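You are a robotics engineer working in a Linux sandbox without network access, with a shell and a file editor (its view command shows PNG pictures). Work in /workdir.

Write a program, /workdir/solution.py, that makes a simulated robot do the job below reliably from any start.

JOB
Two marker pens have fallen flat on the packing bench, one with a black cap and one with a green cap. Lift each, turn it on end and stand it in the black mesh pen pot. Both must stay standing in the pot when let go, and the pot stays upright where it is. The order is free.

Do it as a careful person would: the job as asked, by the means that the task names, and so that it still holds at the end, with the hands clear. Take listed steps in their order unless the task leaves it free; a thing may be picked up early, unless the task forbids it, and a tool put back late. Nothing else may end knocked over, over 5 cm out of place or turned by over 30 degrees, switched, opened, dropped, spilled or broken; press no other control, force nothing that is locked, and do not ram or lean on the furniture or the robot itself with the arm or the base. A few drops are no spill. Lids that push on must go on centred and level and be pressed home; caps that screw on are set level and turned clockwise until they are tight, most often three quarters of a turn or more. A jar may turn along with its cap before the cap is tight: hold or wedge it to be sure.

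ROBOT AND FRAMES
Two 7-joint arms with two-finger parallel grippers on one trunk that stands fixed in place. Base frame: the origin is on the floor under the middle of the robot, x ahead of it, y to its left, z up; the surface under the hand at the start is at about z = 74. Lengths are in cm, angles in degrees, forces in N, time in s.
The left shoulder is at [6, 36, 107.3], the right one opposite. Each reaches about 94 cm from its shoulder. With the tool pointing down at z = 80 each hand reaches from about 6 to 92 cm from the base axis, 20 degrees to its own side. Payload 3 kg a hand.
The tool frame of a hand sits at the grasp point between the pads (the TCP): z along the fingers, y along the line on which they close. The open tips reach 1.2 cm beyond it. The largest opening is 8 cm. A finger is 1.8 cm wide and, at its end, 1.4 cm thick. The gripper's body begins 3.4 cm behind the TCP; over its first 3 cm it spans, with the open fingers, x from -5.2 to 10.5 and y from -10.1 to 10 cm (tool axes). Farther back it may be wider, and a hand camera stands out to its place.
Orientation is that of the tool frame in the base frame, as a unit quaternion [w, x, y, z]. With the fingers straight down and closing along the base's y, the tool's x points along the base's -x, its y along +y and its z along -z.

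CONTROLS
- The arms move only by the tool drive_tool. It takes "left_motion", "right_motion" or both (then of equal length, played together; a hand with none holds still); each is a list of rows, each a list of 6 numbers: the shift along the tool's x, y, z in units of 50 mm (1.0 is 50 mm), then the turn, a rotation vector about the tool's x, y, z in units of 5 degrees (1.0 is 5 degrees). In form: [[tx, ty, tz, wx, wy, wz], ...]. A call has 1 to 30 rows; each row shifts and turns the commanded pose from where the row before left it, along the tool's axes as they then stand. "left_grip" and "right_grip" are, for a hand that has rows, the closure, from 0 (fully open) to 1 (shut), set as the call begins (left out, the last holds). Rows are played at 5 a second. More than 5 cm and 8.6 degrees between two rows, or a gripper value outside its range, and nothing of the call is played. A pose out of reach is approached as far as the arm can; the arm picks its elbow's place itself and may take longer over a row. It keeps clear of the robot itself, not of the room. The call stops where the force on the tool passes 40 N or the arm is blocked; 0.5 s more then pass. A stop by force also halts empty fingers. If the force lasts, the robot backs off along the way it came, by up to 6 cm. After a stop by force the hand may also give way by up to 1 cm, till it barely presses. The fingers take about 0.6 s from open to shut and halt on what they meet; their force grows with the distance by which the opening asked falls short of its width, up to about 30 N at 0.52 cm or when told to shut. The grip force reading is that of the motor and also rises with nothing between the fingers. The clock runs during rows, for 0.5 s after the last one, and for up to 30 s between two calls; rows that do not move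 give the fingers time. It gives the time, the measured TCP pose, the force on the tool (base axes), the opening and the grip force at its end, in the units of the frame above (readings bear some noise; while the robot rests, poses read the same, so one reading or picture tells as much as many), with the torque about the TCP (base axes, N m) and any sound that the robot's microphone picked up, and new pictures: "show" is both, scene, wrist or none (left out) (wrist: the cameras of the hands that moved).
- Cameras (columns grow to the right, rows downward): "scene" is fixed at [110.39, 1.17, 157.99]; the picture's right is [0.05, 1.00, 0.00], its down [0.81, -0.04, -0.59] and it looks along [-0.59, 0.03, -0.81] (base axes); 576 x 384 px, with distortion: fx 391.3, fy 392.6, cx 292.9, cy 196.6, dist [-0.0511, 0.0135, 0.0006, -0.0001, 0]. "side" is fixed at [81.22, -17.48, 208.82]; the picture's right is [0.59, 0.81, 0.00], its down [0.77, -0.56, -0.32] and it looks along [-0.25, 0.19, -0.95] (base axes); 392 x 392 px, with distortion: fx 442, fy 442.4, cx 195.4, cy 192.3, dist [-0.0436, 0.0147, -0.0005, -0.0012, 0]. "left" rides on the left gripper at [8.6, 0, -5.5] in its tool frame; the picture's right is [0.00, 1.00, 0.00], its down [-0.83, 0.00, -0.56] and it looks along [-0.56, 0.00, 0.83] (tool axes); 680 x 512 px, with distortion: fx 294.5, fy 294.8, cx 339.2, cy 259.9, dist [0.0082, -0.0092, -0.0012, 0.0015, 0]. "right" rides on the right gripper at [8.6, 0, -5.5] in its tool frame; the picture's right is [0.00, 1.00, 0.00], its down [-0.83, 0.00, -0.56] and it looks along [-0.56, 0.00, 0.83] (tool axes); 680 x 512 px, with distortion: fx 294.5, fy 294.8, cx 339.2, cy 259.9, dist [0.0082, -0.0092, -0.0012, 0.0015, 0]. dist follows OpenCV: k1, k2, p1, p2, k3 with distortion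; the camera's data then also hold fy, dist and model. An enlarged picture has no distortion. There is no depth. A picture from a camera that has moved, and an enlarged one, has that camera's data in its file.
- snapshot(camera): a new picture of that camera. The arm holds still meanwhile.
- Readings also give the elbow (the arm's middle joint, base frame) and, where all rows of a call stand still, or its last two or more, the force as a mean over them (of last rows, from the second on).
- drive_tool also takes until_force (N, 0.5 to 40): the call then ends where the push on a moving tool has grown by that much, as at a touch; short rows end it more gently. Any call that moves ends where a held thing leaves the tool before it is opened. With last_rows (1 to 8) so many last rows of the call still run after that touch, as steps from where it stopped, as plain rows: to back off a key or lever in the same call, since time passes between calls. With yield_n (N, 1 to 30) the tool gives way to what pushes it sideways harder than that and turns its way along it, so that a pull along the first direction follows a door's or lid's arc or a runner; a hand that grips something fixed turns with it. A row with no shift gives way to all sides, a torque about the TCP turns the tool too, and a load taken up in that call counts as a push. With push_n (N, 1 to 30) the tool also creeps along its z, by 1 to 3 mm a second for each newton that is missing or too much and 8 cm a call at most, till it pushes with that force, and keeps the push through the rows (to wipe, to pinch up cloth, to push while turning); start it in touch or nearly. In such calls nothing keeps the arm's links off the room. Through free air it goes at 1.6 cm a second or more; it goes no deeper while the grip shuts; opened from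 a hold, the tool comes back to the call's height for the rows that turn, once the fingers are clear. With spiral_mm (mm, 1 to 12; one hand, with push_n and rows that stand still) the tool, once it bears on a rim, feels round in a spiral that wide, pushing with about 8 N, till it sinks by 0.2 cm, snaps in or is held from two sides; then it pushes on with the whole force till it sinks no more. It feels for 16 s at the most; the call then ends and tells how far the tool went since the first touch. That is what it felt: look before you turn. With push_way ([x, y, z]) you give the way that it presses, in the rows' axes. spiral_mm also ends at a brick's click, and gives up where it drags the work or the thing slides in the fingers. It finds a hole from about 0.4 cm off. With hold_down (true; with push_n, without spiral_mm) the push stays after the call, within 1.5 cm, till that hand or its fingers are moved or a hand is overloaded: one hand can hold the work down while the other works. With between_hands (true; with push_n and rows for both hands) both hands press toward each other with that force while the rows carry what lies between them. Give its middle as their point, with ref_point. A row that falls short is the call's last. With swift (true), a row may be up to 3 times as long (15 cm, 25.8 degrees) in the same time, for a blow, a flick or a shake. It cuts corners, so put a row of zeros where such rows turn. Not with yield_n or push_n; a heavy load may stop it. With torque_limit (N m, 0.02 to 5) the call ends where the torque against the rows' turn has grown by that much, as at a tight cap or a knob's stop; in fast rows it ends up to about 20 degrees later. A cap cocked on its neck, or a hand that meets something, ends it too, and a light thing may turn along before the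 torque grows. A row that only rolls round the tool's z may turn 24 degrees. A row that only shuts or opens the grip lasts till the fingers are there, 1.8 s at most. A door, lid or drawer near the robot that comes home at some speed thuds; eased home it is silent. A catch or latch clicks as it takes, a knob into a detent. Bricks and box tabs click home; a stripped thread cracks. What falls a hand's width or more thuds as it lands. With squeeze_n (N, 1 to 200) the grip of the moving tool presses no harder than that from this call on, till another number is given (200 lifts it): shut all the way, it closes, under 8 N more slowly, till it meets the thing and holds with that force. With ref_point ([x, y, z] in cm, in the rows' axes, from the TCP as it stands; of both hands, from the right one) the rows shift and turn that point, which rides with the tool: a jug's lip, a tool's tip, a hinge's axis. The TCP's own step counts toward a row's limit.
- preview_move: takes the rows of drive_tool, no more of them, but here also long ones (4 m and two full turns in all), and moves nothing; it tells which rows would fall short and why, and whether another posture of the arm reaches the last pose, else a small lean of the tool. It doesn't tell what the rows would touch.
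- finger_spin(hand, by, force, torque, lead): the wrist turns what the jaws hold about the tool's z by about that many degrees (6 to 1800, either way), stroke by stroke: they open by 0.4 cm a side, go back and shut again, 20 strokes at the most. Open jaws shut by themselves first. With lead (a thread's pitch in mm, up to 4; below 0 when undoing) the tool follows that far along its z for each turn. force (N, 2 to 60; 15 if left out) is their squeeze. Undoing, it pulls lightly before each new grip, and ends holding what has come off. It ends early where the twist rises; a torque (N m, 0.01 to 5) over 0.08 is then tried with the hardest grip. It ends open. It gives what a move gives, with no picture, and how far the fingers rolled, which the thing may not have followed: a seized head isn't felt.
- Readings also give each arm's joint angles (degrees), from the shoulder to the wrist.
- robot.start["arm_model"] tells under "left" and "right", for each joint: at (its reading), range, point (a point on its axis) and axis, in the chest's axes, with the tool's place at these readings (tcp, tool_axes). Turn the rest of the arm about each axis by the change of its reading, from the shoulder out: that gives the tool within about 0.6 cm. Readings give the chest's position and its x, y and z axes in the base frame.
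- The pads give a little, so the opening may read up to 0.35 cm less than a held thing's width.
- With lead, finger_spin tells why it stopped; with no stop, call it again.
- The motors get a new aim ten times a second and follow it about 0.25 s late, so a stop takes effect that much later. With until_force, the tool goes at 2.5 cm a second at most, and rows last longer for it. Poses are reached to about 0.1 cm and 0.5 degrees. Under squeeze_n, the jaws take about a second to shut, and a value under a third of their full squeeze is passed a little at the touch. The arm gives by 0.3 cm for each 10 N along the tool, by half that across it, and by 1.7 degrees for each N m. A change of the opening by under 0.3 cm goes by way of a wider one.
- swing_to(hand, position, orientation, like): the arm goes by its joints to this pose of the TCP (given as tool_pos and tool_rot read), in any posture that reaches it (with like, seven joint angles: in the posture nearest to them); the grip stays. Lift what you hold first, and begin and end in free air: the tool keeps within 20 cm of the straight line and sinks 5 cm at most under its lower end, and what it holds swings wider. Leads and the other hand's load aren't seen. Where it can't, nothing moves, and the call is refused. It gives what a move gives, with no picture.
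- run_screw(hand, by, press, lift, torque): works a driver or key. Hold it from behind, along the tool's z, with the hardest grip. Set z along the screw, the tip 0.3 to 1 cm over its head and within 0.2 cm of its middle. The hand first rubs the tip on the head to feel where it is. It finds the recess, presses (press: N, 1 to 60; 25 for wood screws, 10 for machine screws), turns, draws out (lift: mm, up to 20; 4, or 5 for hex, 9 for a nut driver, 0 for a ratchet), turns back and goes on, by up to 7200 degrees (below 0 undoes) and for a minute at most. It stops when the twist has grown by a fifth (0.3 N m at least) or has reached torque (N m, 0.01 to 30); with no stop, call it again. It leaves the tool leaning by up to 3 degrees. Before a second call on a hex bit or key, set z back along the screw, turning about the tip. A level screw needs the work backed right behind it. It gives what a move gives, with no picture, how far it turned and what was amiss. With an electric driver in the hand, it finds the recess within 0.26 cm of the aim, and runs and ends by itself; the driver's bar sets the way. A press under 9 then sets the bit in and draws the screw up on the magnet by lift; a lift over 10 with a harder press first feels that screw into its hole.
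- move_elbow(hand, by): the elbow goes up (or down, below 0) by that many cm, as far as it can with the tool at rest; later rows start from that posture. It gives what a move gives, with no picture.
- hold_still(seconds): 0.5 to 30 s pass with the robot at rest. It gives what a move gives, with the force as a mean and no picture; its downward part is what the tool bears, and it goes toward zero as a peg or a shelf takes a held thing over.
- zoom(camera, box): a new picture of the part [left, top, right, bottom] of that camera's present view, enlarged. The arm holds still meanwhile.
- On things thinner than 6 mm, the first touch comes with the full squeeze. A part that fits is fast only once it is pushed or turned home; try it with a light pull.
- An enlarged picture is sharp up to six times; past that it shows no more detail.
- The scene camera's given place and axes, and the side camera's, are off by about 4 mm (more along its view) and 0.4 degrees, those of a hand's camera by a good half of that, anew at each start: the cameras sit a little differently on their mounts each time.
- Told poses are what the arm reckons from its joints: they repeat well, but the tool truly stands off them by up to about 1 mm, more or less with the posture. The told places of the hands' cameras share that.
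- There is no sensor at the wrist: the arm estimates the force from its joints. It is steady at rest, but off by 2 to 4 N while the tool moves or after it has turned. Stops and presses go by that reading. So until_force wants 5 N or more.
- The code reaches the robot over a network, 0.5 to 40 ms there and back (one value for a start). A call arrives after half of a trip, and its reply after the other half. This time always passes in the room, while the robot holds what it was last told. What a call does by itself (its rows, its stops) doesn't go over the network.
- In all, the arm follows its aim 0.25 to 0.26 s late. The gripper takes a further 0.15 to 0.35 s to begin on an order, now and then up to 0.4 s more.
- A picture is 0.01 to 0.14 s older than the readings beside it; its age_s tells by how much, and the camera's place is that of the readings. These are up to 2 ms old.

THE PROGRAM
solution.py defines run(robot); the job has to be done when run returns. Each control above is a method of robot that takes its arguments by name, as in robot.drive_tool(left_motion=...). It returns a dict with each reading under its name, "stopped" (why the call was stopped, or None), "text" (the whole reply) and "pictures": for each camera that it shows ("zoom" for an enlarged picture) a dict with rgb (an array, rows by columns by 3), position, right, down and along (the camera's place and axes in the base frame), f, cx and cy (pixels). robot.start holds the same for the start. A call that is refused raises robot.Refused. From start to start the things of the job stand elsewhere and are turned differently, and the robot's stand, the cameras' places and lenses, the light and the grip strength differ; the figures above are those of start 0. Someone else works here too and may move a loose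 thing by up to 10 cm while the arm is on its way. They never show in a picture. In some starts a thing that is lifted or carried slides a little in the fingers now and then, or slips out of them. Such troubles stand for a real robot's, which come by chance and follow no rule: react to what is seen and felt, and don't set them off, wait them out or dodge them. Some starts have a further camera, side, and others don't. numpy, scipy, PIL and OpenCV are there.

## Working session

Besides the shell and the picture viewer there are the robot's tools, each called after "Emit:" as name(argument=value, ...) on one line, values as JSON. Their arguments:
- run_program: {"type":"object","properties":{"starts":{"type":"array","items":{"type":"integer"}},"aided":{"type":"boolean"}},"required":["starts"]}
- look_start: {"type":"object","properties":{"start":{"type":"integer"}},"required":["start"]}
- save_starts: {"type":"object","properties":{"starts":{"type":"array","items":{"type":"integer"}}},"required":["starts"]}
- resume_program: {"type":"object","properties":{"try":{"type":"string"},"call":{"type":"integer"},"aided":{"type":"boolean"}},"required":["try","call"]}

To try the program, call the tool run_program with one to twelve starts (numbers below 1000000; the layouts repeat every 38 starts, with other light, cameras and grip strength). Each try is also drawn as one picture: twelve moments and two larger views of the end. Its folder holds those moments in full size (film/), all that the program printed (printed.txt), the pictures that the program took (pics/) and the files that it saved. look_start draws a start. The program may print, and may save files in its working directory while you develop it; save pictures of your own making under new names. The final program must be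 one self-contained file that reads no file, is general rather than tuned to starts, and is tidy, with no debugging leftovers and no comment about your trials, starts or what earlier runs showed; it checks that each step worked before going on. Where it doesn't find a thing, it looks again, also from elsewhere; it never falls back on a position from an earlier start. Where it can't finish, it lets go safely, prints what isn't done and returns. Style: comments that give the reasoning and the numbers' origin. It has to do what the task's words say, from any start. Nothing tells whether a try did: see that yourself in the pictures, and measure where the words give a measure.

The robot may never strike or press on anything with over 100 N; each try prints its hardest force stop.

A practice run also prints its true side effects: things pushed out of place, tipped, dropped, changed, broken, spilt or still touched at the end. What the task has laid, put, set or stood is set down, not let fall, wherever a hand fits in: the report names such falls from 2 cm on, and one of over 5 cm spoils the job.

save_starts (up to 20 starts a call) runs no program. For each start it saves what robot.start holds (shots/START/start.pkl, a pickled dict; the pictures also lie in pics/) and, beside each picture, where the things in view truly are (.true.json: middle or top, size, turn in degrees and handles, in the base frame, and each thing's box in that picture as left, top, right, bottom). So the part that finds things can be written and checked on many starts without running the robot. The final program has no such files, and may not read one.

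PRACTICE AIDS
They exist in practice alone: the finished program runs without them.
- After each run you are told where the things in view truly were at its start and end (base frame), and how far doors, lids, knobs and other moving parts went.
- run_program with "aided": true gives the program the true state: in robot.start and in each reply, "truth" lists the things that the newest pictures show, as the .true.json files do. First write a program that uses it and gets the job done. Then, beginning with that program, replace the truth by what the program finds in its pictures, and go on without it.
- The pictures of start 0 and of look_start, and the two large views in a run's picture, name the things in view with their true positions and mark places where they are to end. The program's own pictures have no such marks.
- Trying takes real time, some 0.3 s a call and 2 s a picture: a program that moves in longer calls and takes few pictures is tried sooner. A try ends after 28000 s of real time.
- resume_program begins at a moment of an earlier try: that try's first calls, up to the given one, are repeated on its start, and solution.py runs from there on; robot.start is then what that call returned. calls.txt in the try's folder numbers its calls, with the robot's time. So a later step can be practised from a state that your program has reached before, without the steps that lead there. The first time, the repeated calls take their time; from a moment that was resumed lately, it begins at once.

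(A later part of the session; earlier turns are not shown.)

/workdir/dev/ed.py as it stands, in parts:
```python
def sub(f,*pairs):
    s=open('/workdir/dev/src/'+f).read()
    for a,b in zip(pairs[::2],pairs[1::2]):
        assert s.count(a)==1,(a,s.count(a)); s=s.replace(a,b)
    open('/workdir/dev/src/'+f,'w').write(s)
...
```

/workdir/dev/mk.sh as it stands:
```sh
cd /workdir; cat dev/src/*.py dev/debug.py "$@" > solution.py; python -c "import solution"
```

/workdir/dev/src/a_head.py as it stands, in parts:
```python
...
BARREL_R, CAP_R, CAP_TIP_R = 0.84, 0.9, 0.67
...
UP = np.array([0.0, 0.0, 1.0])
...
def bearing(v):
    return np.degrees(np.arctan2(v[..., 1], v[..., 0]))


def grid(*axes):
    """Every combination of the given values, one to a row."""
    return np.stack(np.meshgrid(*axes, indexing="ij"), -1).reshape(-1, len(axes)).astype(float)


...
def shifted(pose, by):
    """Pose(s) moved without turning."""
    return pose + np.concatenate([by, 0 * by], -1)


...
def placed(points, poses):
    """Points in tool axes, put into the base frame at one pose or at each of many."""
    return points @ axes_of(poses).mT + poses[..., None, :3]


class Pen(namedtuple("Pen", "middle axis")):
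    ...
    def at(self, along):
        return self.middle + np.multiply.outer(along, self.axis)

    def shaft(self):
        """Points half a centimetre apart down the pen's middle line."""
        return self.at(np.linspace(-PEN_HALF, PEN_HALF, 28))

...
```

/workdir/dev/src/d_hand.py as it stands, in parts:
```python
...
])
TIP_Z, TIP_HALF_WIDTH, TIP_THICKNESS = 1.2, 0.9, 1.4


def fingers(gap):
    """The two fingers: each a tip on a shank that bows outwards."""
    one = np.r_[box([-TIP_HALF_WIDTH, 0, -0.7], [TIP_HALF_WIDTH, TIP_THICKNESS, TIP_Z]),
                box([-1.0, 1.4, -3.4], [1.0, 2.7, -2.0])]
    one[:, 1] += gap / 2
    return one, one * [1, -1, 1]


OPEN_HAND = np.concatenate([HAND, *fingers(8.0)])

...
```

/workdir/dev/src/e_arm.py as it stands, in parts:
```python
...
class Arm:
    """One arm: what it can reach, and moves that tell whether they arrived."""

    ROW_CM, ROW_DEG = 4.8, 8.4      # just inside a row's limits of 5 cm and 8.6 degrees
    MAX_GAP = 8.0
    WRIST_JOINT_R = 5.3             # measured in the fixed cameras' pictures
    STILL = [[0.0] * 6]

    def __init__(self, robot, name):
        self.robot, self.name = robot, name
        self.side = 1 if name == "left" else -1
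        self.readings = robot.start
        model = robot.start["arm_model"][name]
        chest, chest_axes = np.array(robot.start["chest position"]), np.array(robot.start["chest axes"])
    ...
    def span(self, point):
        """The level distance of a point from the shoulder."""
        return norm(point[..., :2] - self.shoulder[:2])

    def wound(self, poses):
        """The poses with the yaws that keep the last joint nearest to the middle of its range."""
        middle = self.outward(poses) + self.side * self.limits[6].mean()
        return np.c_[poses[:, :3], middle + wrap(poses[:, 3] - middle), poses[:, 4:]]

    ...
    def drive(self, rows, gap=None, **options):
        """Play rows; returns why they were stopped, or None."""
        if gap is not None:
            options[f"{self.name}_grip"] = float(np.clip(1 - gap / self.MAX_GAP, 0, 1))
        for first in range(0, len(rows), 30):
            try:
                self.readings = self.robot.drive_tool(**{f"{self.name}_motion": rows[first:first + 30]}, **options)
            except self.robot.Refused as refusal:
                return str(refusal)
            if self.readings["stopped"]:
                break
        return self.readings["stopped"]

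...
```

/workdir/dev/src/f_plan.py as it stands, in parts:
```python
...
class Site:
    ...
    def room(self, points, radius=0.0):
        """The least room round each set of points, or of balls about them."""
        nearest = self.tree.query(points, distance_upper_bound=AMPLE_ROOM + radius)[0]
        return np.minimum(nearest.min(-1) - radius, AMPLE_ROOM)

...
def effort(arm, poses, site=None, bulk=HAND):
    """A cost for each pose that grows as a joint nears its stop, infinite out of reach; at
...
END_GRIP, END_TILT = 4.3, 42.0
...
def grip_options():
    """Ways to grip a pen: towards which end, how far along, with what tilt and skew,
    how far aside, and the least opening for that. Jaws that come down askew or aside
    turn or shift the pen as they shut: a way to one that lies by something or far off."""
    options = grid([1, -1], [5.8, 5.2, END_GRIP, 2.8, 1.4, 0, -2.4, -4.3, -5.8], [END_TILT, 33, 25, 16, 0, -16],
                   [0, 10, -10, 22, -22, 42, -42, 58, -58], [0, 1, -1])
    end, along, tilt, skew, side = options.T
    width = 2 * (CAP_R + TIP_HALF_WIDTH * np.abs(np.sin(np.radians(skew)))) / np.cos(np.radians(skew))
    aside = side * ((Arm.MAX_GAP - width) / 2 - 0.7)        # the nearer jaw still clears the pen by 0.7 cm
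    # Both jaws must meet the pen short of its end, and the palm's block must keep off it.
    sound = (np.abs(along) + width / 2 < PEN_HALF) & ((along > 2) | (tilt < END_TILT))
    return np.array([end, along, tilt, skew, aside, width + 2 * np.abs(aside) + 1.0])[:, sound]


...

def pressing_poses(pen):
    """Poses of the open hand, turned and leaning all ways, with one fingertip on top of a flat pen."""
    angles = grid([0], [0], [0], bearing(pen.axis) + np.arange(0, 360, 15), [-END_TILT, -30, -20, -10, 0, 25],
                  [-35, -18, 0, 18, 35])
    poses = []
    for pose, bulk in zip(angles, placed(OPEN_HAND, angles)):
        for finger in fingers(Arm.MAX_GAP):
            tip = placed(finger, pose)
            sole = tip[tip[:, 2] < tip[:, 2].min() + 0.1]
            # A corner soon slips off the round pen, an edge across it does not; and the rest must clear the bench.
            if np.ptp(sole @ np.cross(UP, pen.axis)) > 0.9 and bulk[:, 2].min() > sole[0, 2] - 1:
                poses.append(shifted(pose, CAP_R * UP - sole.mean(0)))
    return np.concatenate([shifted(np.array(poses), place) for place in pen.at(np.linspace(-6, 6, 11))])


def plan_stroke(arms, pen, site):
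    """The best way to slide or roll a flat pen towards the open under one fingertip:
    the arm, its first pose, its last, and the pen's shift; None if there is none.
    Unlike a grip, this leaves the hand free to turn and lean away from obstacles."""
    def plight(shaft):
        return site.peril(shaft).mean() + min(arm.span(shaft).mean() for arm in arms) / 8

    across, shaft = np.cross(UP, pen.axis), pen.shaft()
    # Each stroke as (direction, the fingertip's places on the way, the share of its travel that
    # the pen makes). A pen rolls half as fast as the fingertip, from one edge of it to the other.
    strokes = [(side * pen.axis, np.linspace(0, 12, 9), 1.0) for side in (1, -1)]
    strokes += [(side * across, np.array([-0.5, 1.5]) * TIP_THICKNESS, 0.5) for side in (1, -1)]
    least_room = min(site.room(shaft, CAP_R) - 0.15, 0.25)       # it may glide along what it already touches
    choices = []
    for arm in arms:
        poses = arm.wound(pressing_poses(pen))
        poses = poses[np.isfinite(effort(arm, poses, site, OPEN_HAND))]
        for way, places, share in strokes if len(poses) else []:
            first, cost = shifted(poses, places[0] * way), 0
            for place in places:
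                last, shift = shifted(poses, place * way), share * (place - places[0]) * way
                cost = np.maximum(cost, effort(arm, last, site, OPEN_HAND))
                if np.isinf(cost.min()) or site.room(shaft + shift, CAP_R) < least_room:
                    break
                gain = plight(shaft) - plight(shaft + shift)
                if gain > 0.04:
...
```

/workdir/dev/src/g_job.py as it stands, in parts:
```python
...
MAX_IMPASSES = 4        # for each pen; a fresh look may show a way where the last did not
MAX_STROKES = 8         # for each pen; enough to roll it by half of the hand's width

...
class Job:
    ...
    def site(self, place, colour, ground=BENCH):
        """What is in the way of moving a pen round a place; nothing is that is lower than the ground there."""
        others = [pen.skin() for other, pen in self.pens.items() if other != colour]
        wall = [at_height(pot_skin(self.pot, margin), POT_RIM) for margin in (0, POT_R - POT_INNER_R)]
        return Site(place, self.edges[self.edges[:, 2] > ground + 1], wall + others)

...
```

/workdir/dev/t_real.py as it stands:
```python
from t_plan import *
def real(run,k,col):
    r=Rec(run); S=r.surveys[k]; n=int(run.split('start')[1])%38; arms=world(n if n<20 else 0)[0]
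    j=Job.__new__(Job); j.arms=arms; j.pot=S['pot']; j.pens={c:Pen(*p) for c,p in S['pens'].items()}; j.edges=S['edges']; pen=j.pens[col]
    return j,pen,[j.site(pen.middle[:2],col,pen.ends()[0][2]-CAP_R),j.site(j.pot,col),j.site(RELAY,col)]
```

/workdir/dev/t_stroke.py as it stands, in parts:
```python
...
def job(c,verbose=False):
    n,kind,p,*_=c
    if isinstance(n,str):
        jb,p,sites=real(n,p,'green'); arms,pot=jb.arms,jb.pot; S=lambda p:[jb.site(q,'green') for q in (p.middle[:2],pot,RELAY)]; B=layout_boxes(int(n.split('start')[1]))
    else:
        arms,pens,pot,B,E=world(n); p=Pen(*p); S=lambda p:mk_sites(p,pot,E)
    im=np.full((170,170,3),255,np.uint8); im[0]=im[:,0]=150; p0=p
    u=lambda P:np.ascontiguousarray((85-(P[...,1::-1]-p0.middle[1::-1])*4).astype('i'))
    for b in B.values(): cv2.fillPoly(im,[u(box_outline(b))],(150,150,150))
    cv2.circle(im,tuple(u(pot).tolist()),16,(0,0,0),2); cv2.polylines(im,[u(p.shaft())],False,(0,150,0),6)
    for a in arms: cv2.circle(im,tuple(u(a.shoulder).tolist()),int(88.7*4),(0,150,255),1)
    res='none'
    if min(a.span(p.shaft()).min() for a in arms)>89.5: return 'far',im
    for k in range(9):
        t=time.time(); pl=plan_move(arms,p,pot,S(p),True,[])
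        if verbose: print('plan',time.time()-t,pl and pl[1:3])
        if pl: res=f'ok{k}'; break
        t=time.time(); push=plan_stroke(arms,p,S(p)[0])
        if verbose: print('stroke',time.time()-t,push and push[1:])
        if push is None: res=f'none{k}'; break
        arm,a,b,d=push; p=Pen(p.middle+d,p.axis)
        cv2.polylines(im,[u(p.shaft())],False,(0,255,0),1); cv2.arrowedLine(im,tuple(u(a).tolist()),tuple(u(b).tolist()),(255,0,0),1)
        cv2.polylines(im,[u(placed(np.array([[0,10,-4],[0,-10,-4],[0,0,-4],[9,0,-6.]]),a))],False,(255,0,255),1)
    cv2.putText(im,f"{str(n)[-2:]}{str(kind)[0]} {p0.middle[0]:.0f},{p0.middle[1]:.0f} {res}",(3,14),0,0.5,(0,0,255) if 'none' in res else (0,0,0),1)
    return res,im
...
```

```bash
cd /workdir/dev; cp -r src src_v2a; cat > /tmp/e.py <<'EOF'
from ed import *
span('f_plan.py','def pressing_poses(pen):',None,'''def pressing_poses(pen):
    """Poses of the open hand, turned and leaning all ways, with one fingertip on
    top of a flat pen; and for each a cost for how easily the pen gets away."""
    angles = grid([0], [0], [0], bearing(pen.axis) + np.arange(0, 360, 15), [-END_TILT, -30, -20, -10, 0, 25],
                  [-35, -18, 0, 18, 35])
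    along = np.linspace(-6, 6, 11)
    poses, costs = [], []
    for pose, bulk in zip(angles, placed(OPEN_HAND, angles)):
        for finger in fingers(MAX_GAP):
            tip = placed(finger, pose)
            sole = tip[tip[:, 2] < tip[:, 2].min() + 0.1]
            # A corner soon slips off the round pen, an edge across it does not; and the rest must clear the bench.
            breadth = np.ptp(sole @ np.cross(UP, pen.axis))
            if breadth > CAP_R and bulk[:, 2].min() > sole[0, 2] - 1:
                poses.append(shifted(pose, pen.at(along) + CAP_R * UP - sole.mean(0)))
                costs.append(4 * max(TIP_THICKNESS - breadth, 0) + np.abs(along) / 6)
    return np.concatenate(poses), np.concatenate(costs)


def plan_stroke(arms, pen, site):
    """The best way to slide or roll a flat pen towards the open under one fingertip:
    the arm, its first pose, its last, and the pen's shift; None if there is none.
    Unlike a grip, this leaves the hand free to turn and lean away from obstacles."""
    poses, poor_hold = pressing_poses(pen)
    poses = [arm.wound(poses) for arm in arms]

    def costs(shift):
        return poor_hold + [effort(arm, shifted(own, shift), site, OPEN_HAND) for arm, own in zip(arms, poses)]

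    def openness(cost):
        """Grows with the number of easy ways to touch the pen."""
        return np.log1p(np.exp(-cost / 3).sum())

    # Each stroke as its direction and the fingertip's places on the way. A pen rolls half as
    # fast as the fingertip: starting under its leading edge, it ends about under its middle.
    strokes = [(side * pen.axis, np.linspace(0, 12, 9)) for side in (1, -1)]
    strokes += [(side * np.cross(UP, pen.axis), np.array([-0.5, 0.7]) * TIP_THICKNESS) for side in (1, -1)]
    least_room = min(site.room(pen.shaft(), CAP_R) - 0.15, 0.25)        # it may glide along what it already touches
    present, choices = openness(costs(np.zeros(3))), []
    for way, places in strokes:
        worst = costs(places[0] * way)
        for shift in places[1:, None] * way:
            cost = costs(shift)
            worst = np.maximum(worst, cost)
            if np.isinf(worst.min()) or site.room(pen.shaft() + shift, CAP_R) < least_room:
                break
            which, i = np.unravel_index(worst.argmin(), worst.shape)
            worth = (openness(cost) - present) * np.exp(-worst.min() / 3)
            choices.append((worth, arms[which], *shifted(poses[which][i], np.array([places[0] * way, shift])), shift))
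    worth, *stroke = max(choices, key=lambda choice: choice[0], default=[0])
    return stroke if worth > 0 else None

''')
sub('d_hand.py','TIP_Z, TIP_HALF_WIDTH, TIP_THICKNESS = 1.2, 0.9, 1.4\n','TIP_Z, TIP_HALF_WIDTH, TIP_THICKNESS = 1.2, 0.9, 1.4\nMAX_GAP = 8.0\n','fingers(8.0)','fingers(MAX_GAP)')
sub('e_arm.py','    MAX_GAP = 8.0\n','','self.MAX_GAP','MAX_GAP')
sub('g_job.py',"MAX_STROKES = 8         #","MAX_STROKES = 12        #")
EOF
python /tmp/e.py 2>&1 || (cd /workdir/dev; PYTHONPATH=. python /tmp/e.py); sed -i 's/Arm\.MAX_GAP/MAX_GAP/g' src/*.py; grep -n "MAX_GAP" src/*.py x_*.py t_*.py | head -20; sed -i 's/range(9)/range(13)/' t_stroke.py; time python t_stroke.py 1
```

```text
Traceback (most recent call last):
  File "/tmp/e.py", line 1, in <module>
    from ed import *
ModuleNotFoundError: No module named 'ed'
src/d_hand.py:20:MAX_GAP = 8.0
src/d_hand.py:31:OPEN_HAND = np.concatenate([HAND, *fingers(MAX_GAP)])
src/e_arm.py:146:            options[f"{self.name}_grip"] = float(np.clip(1 - gap / MAX_GAP, 0, 1))
src/f_plan.py:144:    aside = side * ((MAX_GAP - width) / 2 - 0.7)        # the nearer jaw still clears the pen by 0.7 cm
src/f_plan.py:202:            return Plan(arm, grip, min(gap[i] + finger_room[i], MAX_GAP), held, lifted, goal, into_pot)
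src/f_plan.py:228:        for finger in fingers(MAX_GAP):
src/g_job.py:77:                arm.set_gap(MAX_GAP)
src/g_job.py:203:        self.approach(arm, shifted(first, 0.5 * UP), MAX_GAP, colour, pen, site)
plan 1.229285717010498 None
stroke 7.2345359325408936 [array([ 87.8 ,  -7.35,  77.29, 183.  , -30.  ,   0.  ]), array([ 87.45,  -8.99,  77.29, 183.  , -30.  ,   0.  ]), array([-0.2 , -0.96,  0.  ])]
plan 1.2652690410614014 None
stroke 7.224274158477783 [array([ 88.77,  -8.56,  77.29, 183.  , -30.  ,   0.  ]), array([ 88.42, -10.2 ,  77.29, 183.  , -30.  ,   0.  ]), array([-0.2 , -0.96,  0.  ])]
plan 1.331270456314087 None
stroke 8.073852300643921 [array([ 87.34,  -9.47,  77.29, 168.  , -30.  ,   0.  ]), array([ 86.99, -11.11,  77.29, 168.  , -30.  ,   0.  ]), array([-0.2 , -0.96,  0.  ])]
plan 2.8922600746154785 (array([ 87.71,  -8.7 ,  75.67, 178.  , -25.  ,   0.  ]), 8.0)
ok3
plan 0.8346331119537354 None
stroke 6.007134914398193 [array([ 93.04, -23.38,  77.29, 187.  , -42.  ,   0.  ]), array([ 92.03, -22.04,  77.29, 187.  , -42.  ,   0.  ]), array([-0.59,  0.78,  0.  ])]
plan 0.8649904727935791 None
stroke 8.248805522918701 [array([ 94.52, -28.65,  79.88,  82.  ,   0.  , -35.  ]), array([ 90.92, -31.36,  79.88,  82.  ,   0.  , -35.  ]), array([-3.59, -2.71, -0.  ])]
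plan 0.927361011505127 None
stroke 7.920802593231201 [array([ 93.26, -30.47,  79.88, -98.  ,   0.  ,  35.  ]), array([ 92.25, -29.13,  79.88, -98.  ,   0.  ,  35.  ]), array([-0.59,  0.78,  0.  ])]
plan 0.9234225749969482 None
stroke 10.575729370117188 [array([ 93.64, -27.99,  79.88,  97.  ,   0.  , -35.  ]), array([ 92.63, -26.65,  79.88,  97.  ,   0.  , -35.  ]), array([-0.59,  0.78,  0.  ])]
plan 0.9844241142272949 None
stroke 10.194967269897461 [array([ 89.63, -21.56,  77.27,  37.  ,  25.  ,   0.  ]), array([ 88.62, -20.22,  77.27,  37.  ,  25.  ,   0.  ]), array([-0.59,  0.78,  0.  ])]
plan 2.691284656524658 (array([ 91.65, -21.53,  75.7 , 195.  , -33.  ,  -0.  ]), 8.0)
ok5
plan 1.2633237838745117 None
stroke 7.882122278213501 [array([ 88.76,  -7.47,  77.29, 181.79, -30.  ,   0.  ]), array([ 88.38,  -9.11,  77.29, 181.79, -30.  ,   0.  ]), array([-0.22, -0.95,  0.  ])]
plan 1.2397103309631348 None
stroke 7.843947887420654 [array([ 88.54,  -8.43,  77.29, 181.79, -30.  ,   0.  ]), array([ 88.15, -10.06,  77.29, 181.79, -30.  ,   0.  ]), array([-0.22, -0.95,  0.  ])]
plan 1.2413690090179443 None
stroke 8.758862733840942 [array([ 88.31,  -9.38,  77.29, 181.79, -30.  ,   0.  ]), array([ 87.93, -11.02,  77.29, 181.79, -30.  ,   0.  ]), array([-0.22, -0.95,  0.  ])]
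plan 2.907698631286621 (array([ 87.48,  -8.55,  75.67, 176.79, -25.  ,   0.  ]), 8.0)
ok3
real	1m51.299s
user	1m50.163s
sys	0m0.850s
```

```bash
cd /workdir; sh dev/mk.sh; cd dev; (python t_stroke.py > /tmp/t_stroke.out 2>&1 &) ; nproc
```

```text
2
```

Emit:
run_program(starts=[30,68,106,144], aided=true)

```text
start 30: the program ran to its end; ended at 283 s after 166 calls; force stops 0; side effects: none; picture: runs/030_start30/film.png
truly, at the start (base frame, cm): marker pen middle [85.0, 23.1, 74.9], turned 38.0 degrees; pot of pens top [75.7, -2.1, 74.4], turned 83.0 degrees; marker pen middle [88.4, -3.6, 74.9], turned -12.0 degrees; pen pot middle [75.7, -2.1, 78.9], turned 83.0 degrees
truly, at the end (base frame, cm): marker pen middle [73.9, -1.2, 81.1], turned -33.0 degrees; pot of pens top [75.7, -2.1, 74.4], turned 83.0 degrees; marker pen middle [77.5, -3.2, 81.1], turned -27.0 degrees
truly, parts that move: small box lid turns from 0 (shut) to 125 (open) degrees: -0 at the start, -0 to -0 on the way, -0 at the end
Both pens stand in the pot.

start 68: the program ran to its end; ended at 289 s after 166 calls; force stops 0; side effects: none; picture: runs/030_start68/film.png
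truly, at the start (base frame, cm): marker pen middle [85.0, 23.1, 74.9], turned 38.0 degrees; pot of pens top [75.7, -2.1, 74.4], turned 83.0 degrees; marker pen middle [88.4, -3.6, 74.9], turned -12.0 degrees; pen pot middle [75.7, -2.1, 78.9], turned 83.0 degrees; tare button middle [75.5, -57.0, 77.7], slid to -0.0 (shut 0.0, open 0.3); small box lid middle [80.9, 57.6, 79.5], turned to -0.0 degrees (shut 0.0, open 125.0); parcel scale middle [91.7, -49.5, 77.0], turned -90.0 degrees; small box middle [83.1, 57.5, 77.5], turned -92.0 degrees
truly, at the end (base frame, cm): marker pen middle [73.9, -1.5, 81.1], turned -33.0 degrees; pot of pens top [75.7, -2.1, 74.4], turned 83.0 degrees; marker pen middle [77.5, -3.2, 81.1], turned -23.0 degrees
truly, parts that move: tare button slides from 0 (shut) to 3 (open) mm: -0 at the start, -0 to -0 on the way, -0 at the end; small box lid turns from 0 (shut) to 125 (open) degrees: -0 at the start, -0 to -0 on the way, -0 at the end
Both pens stand in the pot.

start 106: the program ran to its end; ended at 353 s after 200 calls; force stops 0; side effects: none; picture: runs/030_start106/film.png
truly, at the start (base frame, cm): marker pen middle [85.0, 23.1, 74.9], turned 38.0 degrees; pot of pens top [75.7, -2.1, 74.4], turned 83.0 degrees; marker pen middle [88.4, -3.6, 74.9], turned -12.0 degrees; pen pot middle [75.7, -2.1, 78.9], turned 83.0 degrees; tare button middle [75.5, -57.0, 77.7], slid to -0.0 (shut 0.0, open 0.3)
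truly, at the end (base frame, cm): marker pen middle [73.6, -1.8, 81.1], turned -31.0 degrees; pot of pens top [75.7, -2.1, 74.4], turned 83.0 degrees; marker pen middle [77.5, -1.4, 81.1], turned 22.0 degrees
truly, parts that move: tare button slides from 0 (shut) to 3 (open) mm: -0 at the start, -0 to -0 on the way, -0 at the end; small box lid turns from 0 (shut) to 125 (open) degrees: -0 at the start, -0 to -0 on the way, -0 at the end
Both pens stand in the pot.

start 144: the program ran to its end; ended at 324 s after 209 calls; force stops 0; side effects: none; picture: runs/030_start144/film.png
truly, at the start (base frame, cm): marker pen middle [85.0, 23.1, 74.9], turned 38.0 degrees; pot of pens top [75.7, -2.1, 74.4], turned 83.0 degrees; marker pen middle [88.4, -3.6, 74.9], turned -12.0 degrees; pen pot middle [75.7, -2.1, 78.9], turned 83.0 degrees
truly, at the end (base frame, cm): marker pen middle [77.5, -3.2, 81.1], turned -28.0 degrees; pot of pens top [75.7, -2.1, 74.4], turned 83.0 degrees; marker pen middle [95.7, -3.6, 74.9], turned -12.0 degrees
truly, parts that move: tare button slides from 0 (shut) to 3 (open) mm: -0 at the start, -0 to -0 on the way, -0 at the end; small box lid turns from 0 (shut) to 125 (open) degrees: -0 at the start, -0 to -0 on the way, -0 at the end
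Not done: the green pen does not stand in the pot; no hand can get at it or take it to the pot.
```

```bash
cd /workdir; python dev/brief.py '030*' | cut -c1-250; grep -E "stroke|survey ->|PRINT" runs/030_start144/log.txt runs/030_start106/log.txt | cut -c1-330 | sed 's/runs.030_//; s/log.txt//' | grep -v "> stroke"| head -40; cat /tmp/t_stroke.out
```

```text
030_start30 s s s NOPLAN SLIDE s NOPLAN SLIDE s R-relay(-25,4.3) s R-relay(-25,4.3) s L s L s OK
030_start68 s s s NOPLAN SLIDE s NOPLAN SLIDE s R-relay(-25,4.3) s R-relay(-25,4.3) s L s L s OK
030_start106 s s s NOPLAN SLIDE s NOPLAN SLIDE s NOPLAN SLIDE s NOPLAN SLIDE s R-relay(-25,8.0) s R-relay(-25,8.0) s R s L s OK
030_start144 s s s s s NOPLAN SLIDE moved s NOPLAN L slip@carry s L slip@carry s s s L s s NOPLAN s NOPLAN s NOPLAN [INSERT: Not done: the green pen does not stand in the pot; no hand can get at it or take it to the pot.]
start144/:  17.9   survey -> None [2.3s] #0 pot None  standing [] || mar[85.0, 23.1, 74.9]y38t0 mar[88.4, -3.6, 74.9]y-12t0
start144/:  33.7   survey -> None [2.3s] #1 pot None  standing [] || mar[85.0, 23.1, 74.9]y38t0 mar[88.4, -3.6, 74.9]y-12t0
start144/:  58.2   survey -> None [6.5s] #2 pot [75.61 -2.32] greenPen([88.37 -3.72 74.9 ] yaw-13 rise0) standing [] || mar[85.0, 23.1, 74.9]y38t0 mar[88.4, -3.6, 74.9]y-12t0 pen[75.7, -2.1, 78.9]y83t0
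start144/:  76.5   survey -> None [1.3s] #3 pot [75.61 -2.32] greenPen([88.37 -3.72 74.9 ] yaw-13 rise0) blackPen([84.7  23.17 74.9 ] yaw38 rise0) standing [] || mar[85.0, 23.1, 74.9]y38t0 mar[88.4, -3.6, 74.9]y-12t0 pen[75.7, -2.1, 78.9]y83t0
start144/:  89.3   survey -> None [2.2s] #4 pot [75.61 -2.32] greenPen([88.2  -3.78 74.9 ] yaw-13 rise0) blackPen([84.7  23.17 74.9 ] yaw38 rise0) standing [] || mar[85.0, 23.1, 74.9]y38t0 mar[88.4, -3.6, 74.9]y-12t0 pen[75.7, -2.1, 78.9]y83t0
start144/:  89.3   plan_stroke  -> ([ 88.7   -7.79  77.29 182.02 -30.     0.  ], [ 88.32  -9.43  77.29 182.02 -30.     0.  ], [-0.22 -0.95  0.  ]) [7.7s] 
start144/: 109.8   ! stroke Setback('the pen is no longer where it was')
start144/: 109.8 PRINT Starting again on the green pen: the pen is no longer where it was
start144/: 120.7   survey -> None [2.1s] #5 pot [75.61 -2.32] greenPen([95.48 -3.77 74.9 ] yaw-12 rise0) blackPen([84.7  23.17 74.9 ] yaw38 rise0) standing [] || mar[85.0, 23.1, 74.9]y38t0 mar[95.7, -3.6, 74.9]y-12t0 pen[75.7, -2.1, 78.9]y83t0
start144/: 120.7   plan_stroke  -> None [4.7s] 
start144/: 148.4 PRINT Starting again on the black pen: stopped in row 8 (left hand): the held thing left the tool
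start144/: 159.0   survey -> None [1.3s] #6 pot [75.61 -2.32] blackPen([82.65 23.41 74.9 ] yaw35 rise0) standing [] || mar[82.9, 23.3, 74.9]y35t18 mar[95.7, -3.6, 74.9]y-12t0 pen[75.7, -2.1, 78.9]y83t0
start144/: 178.8 PRINT Starting again on the black pen: stopped in row 13 (left hand): the held thing left the tool
start144/: 188.3   survey -> None [2.5s] #7 pot [75.61 -2.32]  standing [] || mar[52.3, 17.3, 74.8]y-49t54 mar[95.7, -3.6, 74.9]y-12t0 pen[75.7, -2.1, 78.9]y83t0
start144/: 207.9   survey -> None [8.9s] #8 pot [75.61 -2.34]  standing [] || mar[52.3, 17.3, 74.8]y-49t54 mar[95.7, -3.6, 74.9]y-12t0 pen[75.7, -2.1, 78.9]y83t0
start144/: 229.3   survey -> None [1.5s] #9 pot [75.61 -2.34] blackPen([52.16 17.46 74.9 ] yaw-49 rise0) standing [] || mar[52.3, 17.3, 74.8]y-49t54 mar[95.7, -3.6, 74.9]y-12t0 pen[75.7, -2.1, 78.9]y83t0
start144/: 275.0   survey -> None [4.1s] #10 pot [75.63 -2.33] blackPen([77.46 -3.3  81.06] yaw-29 rise75) standing ['black'] || mar[77.5, -3.2, 81.1]y-28t82 mar[95.7, -3.6, 74.9]y-12t0 pen[75.7, -2.1, 78.9]y83t0
start144/: 286.2   survey -> None [1.3s] #11 pot [75.63 -2.33] blackPen([77.46 -3.3  81.06] yaw-29 rise75) greenPen([95.45 -3.7  74.9 ] yaw-12 rise0) standing ['black'] || mar[77.5, -3.2, 81.1]y-28t82 mar[95.7, -3.6, 74.9]y-12t0 pen[75.7, -2.1, 78.9]y83t0
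start144/: 286.2   plan_stroke  -> None [5.0s] 
start144/: 300.3   survey -> None [1.3s] #12 pot [75.63 -2.33] blackPen([77.46 -3.3  81.06] yaw-29 rise75) greenPen([95.4  -3.75 74.9 ] yaw-12 rise0) standing ['black'] || mar[77.5, -3.2, 81.1]y-28t82 mar[95.7, -3.6, 74.9]y-12t0 pen[75.7, -2.1, 78.9]y83t0
start144/: 300.3   plan_stroke  -> None [4.8s] 
start144/: 314.4   survey -> None [1.3s] #13 pot [75.63 -2.33] blackPen([77.46 -3.3  81.06] yaw-29 rise75) greenPen([95.56 -3.72 74.9 ] yaw-13 rise0) standing ['black'] || mar[77.5, -3.2, 81.1]y-28t82 mar[95.7, -3.6, 74.9]y-12t0 pen[75.7, -2.1, 78.9]y83t0
start144/: 314.4   plan_stroke  -> None [4.8s] 
start144/: 323.5 PRINT Not done: the green pen does not stand in the pot; no hand can get at it or take it to the pot.
start106/:  18.9   survey -> None [5.2s] #0 pot [75.68 -2.15] greenPen([88.54 -3.54 74.9 ] yaw-13 rise0) standing [] || mar[85.0, 23.1, 74.9]y38t0 mar[88.4, -3.6, 74.9]y-12t0 pen[75.7, -2.1, 78.9]y83t0
start106/:  35.5   survey -> None [1.4s] #1 pot [75.68 -2.15] greenPen([88.54 -3.54 74.9 ] yaw-13 rise0) blackPen([84.98 23.07 74.9 ] yaw38 rise0) standing [] || mar[85.0, 23.1, 74.9]y38t0 mar[88.4, -3.6, 74.9]y-12t0 pen[75.7, -2.1, 78.9]y83t0
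start106/:  46.6   survey -> None [2.2s] #2 pot [75.68 -2.15] greenPen([88.43 -3.59 74.9 ] yaw-12 rise0) blackPen([84.98 23.07 74.9 ] yaw38 rise0) standing [] || mar[85.0, 23.1, 74.9]y38t0 mar[88.4, -3.6, 74.9]y-12t0 pen[75.7, -2.1, 78.9]y83t0
start106/:  46.6   plan_stroke  -> ([ 87.8   -7.33  77.29 182.6  -30.     0.  ], [ 87.44  -8.97  77.29 182.6  -30.     0.  ], [-0.21 -0.96  0.  ]) [7.8s] 
start106/:  82.7   survey -> None [2.2s] #3 pot [75.68 -2.15] greenPen([88.3  -4.38 74.9 ] yaw-14 rise0) blackPen([84.98 23.07 74.9 ] yaw38 rise0) standing [] || mar[85.0, 23.1, 74.9]y38t0 mar[88.2, -4.4, 74.8]y-12t54 pen[75.7, -2.1, 78.9]y83t0
start106/:  82.7   plan_stroke  -> ([ 88.75  -8.4   77.29 181.22 -30.     0.  ], [ 88.35 -10.03  77.29 181.22 -30.     0.  ], [-0.23 -0.95  0.  ]) [7.8s] 
start106/: 119.6   survey -> None [2.0s] #4 pot [75.68 -2.15] greenPen([88.26 -5.31 74.9 ] yaw-14 rise0) blackPen([84.98 23.07 74.9 ] yaw38 rise0) standing [] || mar[85.0, 23.1, 74.9]y38t0 mar[88.1, -5.2, 74.9]y-13t108 pen[75.7, -2.1, 78.9]y83t0
start106/: 119.6   plan_stroke  -> ([ 88.69  -9.32  77.29 181.03 -30.     0.  ], [ 88.29 -10.95  77.29 181.03 -30.     0.  ], [-0.24 -0.95  0.  ]) [7.3s] 
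start106/: 156.4   survey -> None [2.1s] #5 pot [75.68 -2.15] greenPen([87.85 -6.2  74.9 ] yaw-15 rise0) blackPen([84.98 23.07 74.9 ] yaw38 rise0) standing [] || mar[85.0, 23.1, 74.9]y38t0 mar[87.9, -6.0, 74.8]y-14t162 pen[75.7, -2.1, 78.9]y83t0
start106/: 156.4   plan_stroke  -> ([ 87.   -10.11  77.29 165.17 -30.     0.  ], [ 86.57 -11.73  77.29 165.17 -30.     0.  ], [-0.25 -0.95  0.  ]) [9.0s] 
start106/: 192.7   survey -> None [2.1s] #6 pot [75.68 -2.15] greenPen([87.75 -6.98 74.9 ] yaw-16 rise0) blackPen([84.98 23.07 74.9 ] yaw38 rise0) standing [] || mar[85.0, 23.1, 74.9]y38t0 mar[87.7, -6.8, 74.9]y-15t144 pen[75.7, -2.1, 78.9]y83t0
start106/: 208.7   survey -> None [1.3s] #7 pot [75.68 -2.15] greenPen([87.75 -6.98 74.9 ] yaw-16 rise0) blackPen([84.98 23.07 74.9 ] yaw38 rise0) standing [] || mar[85.0, 23.1, 74.9]y38t0 mar[87.7, -6.8, 74.9]y-15t144 pen[75.7, -2.1, 78.9]y83t0
start106/: 248.8   survey -> None [2.0s] #8 pot [75.68 -2.15] greenPen([ 54.97 -12.    74.9 ] yaw1 rise0) blackPen([84.98 23.07 74.9 ] yaw38 rise0) standing [] || mar[85.0, 23.1, 74.9]y38t0 mar[54.9, -12.0, 75.0]y1t54 pen[75.7, -2.1, 78.9]y83t0
start106/: 292.1   survey -> None [6.1s] #9 pot [75.72 -2.17] greenPen([77.65 -1.34 81.13] yaw25 rise75) blackPen([84.98 23.07 74.9 ] yaw38 rise0) standing ['green'] || mar[85.0, 23.1, 74.9]y38t0 mar[77.5, -1.4, 81.1]y22t81 pen[75.7, -2.1, 78.9]y83t0
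start106/: 344.8   survey -> None [5.8s] #10 pot [75.68 -2.17] greenPen([77.63 -1.34 81.16] yaw23 rise76) blackPen([73.6  -1.91 81.24] yaw133 rise-90) standing ['green', 'black'] || mar[73.6, -1.8, 81.1]y-31t90 mar[77.5, -1.4, 81.1]y22t81 pen[75.7, -2.1, 78.9]y83t0
start106/: 353.1 PRINT Both pens stand in the pot.
```

```bash
cd /workdir; for i in $(seq 1 57); do [ -s /tmp/t_stroke.out ] && break; sleep 10; done; cat /tmp/t_stroke.out; pgrep -f t_stroke | wc -l
```

```text
[(('drop', 'far'), 6), (('drop', 'none0'), 9), (('drop', 'none1'), 2), (('drop', 'none3'), 1), (('drop', 'none6'), 1), (('drop', 'none7'), 1), (('drop', 'ok0'), 12), (('drop', 'ok1'), 16), (('drop', 'ok2'), 2), (('drop', 'ok3'), 4), (('moved', 'far'), 11), (('moved', 'none0'), 1), (('moved', 'ok0'), 16), (('moved', 'ok1'), 15), (('moved', 'ok2'), 6), (('moved', 'ok3'), 2), (('moved', 'ok4'), 1), (('moved', 'ok6'), 1), (('real', 'ok3'), 1), (('seen', 'ok5'), 1), (('start', 'ok3'), 1)]
0
```

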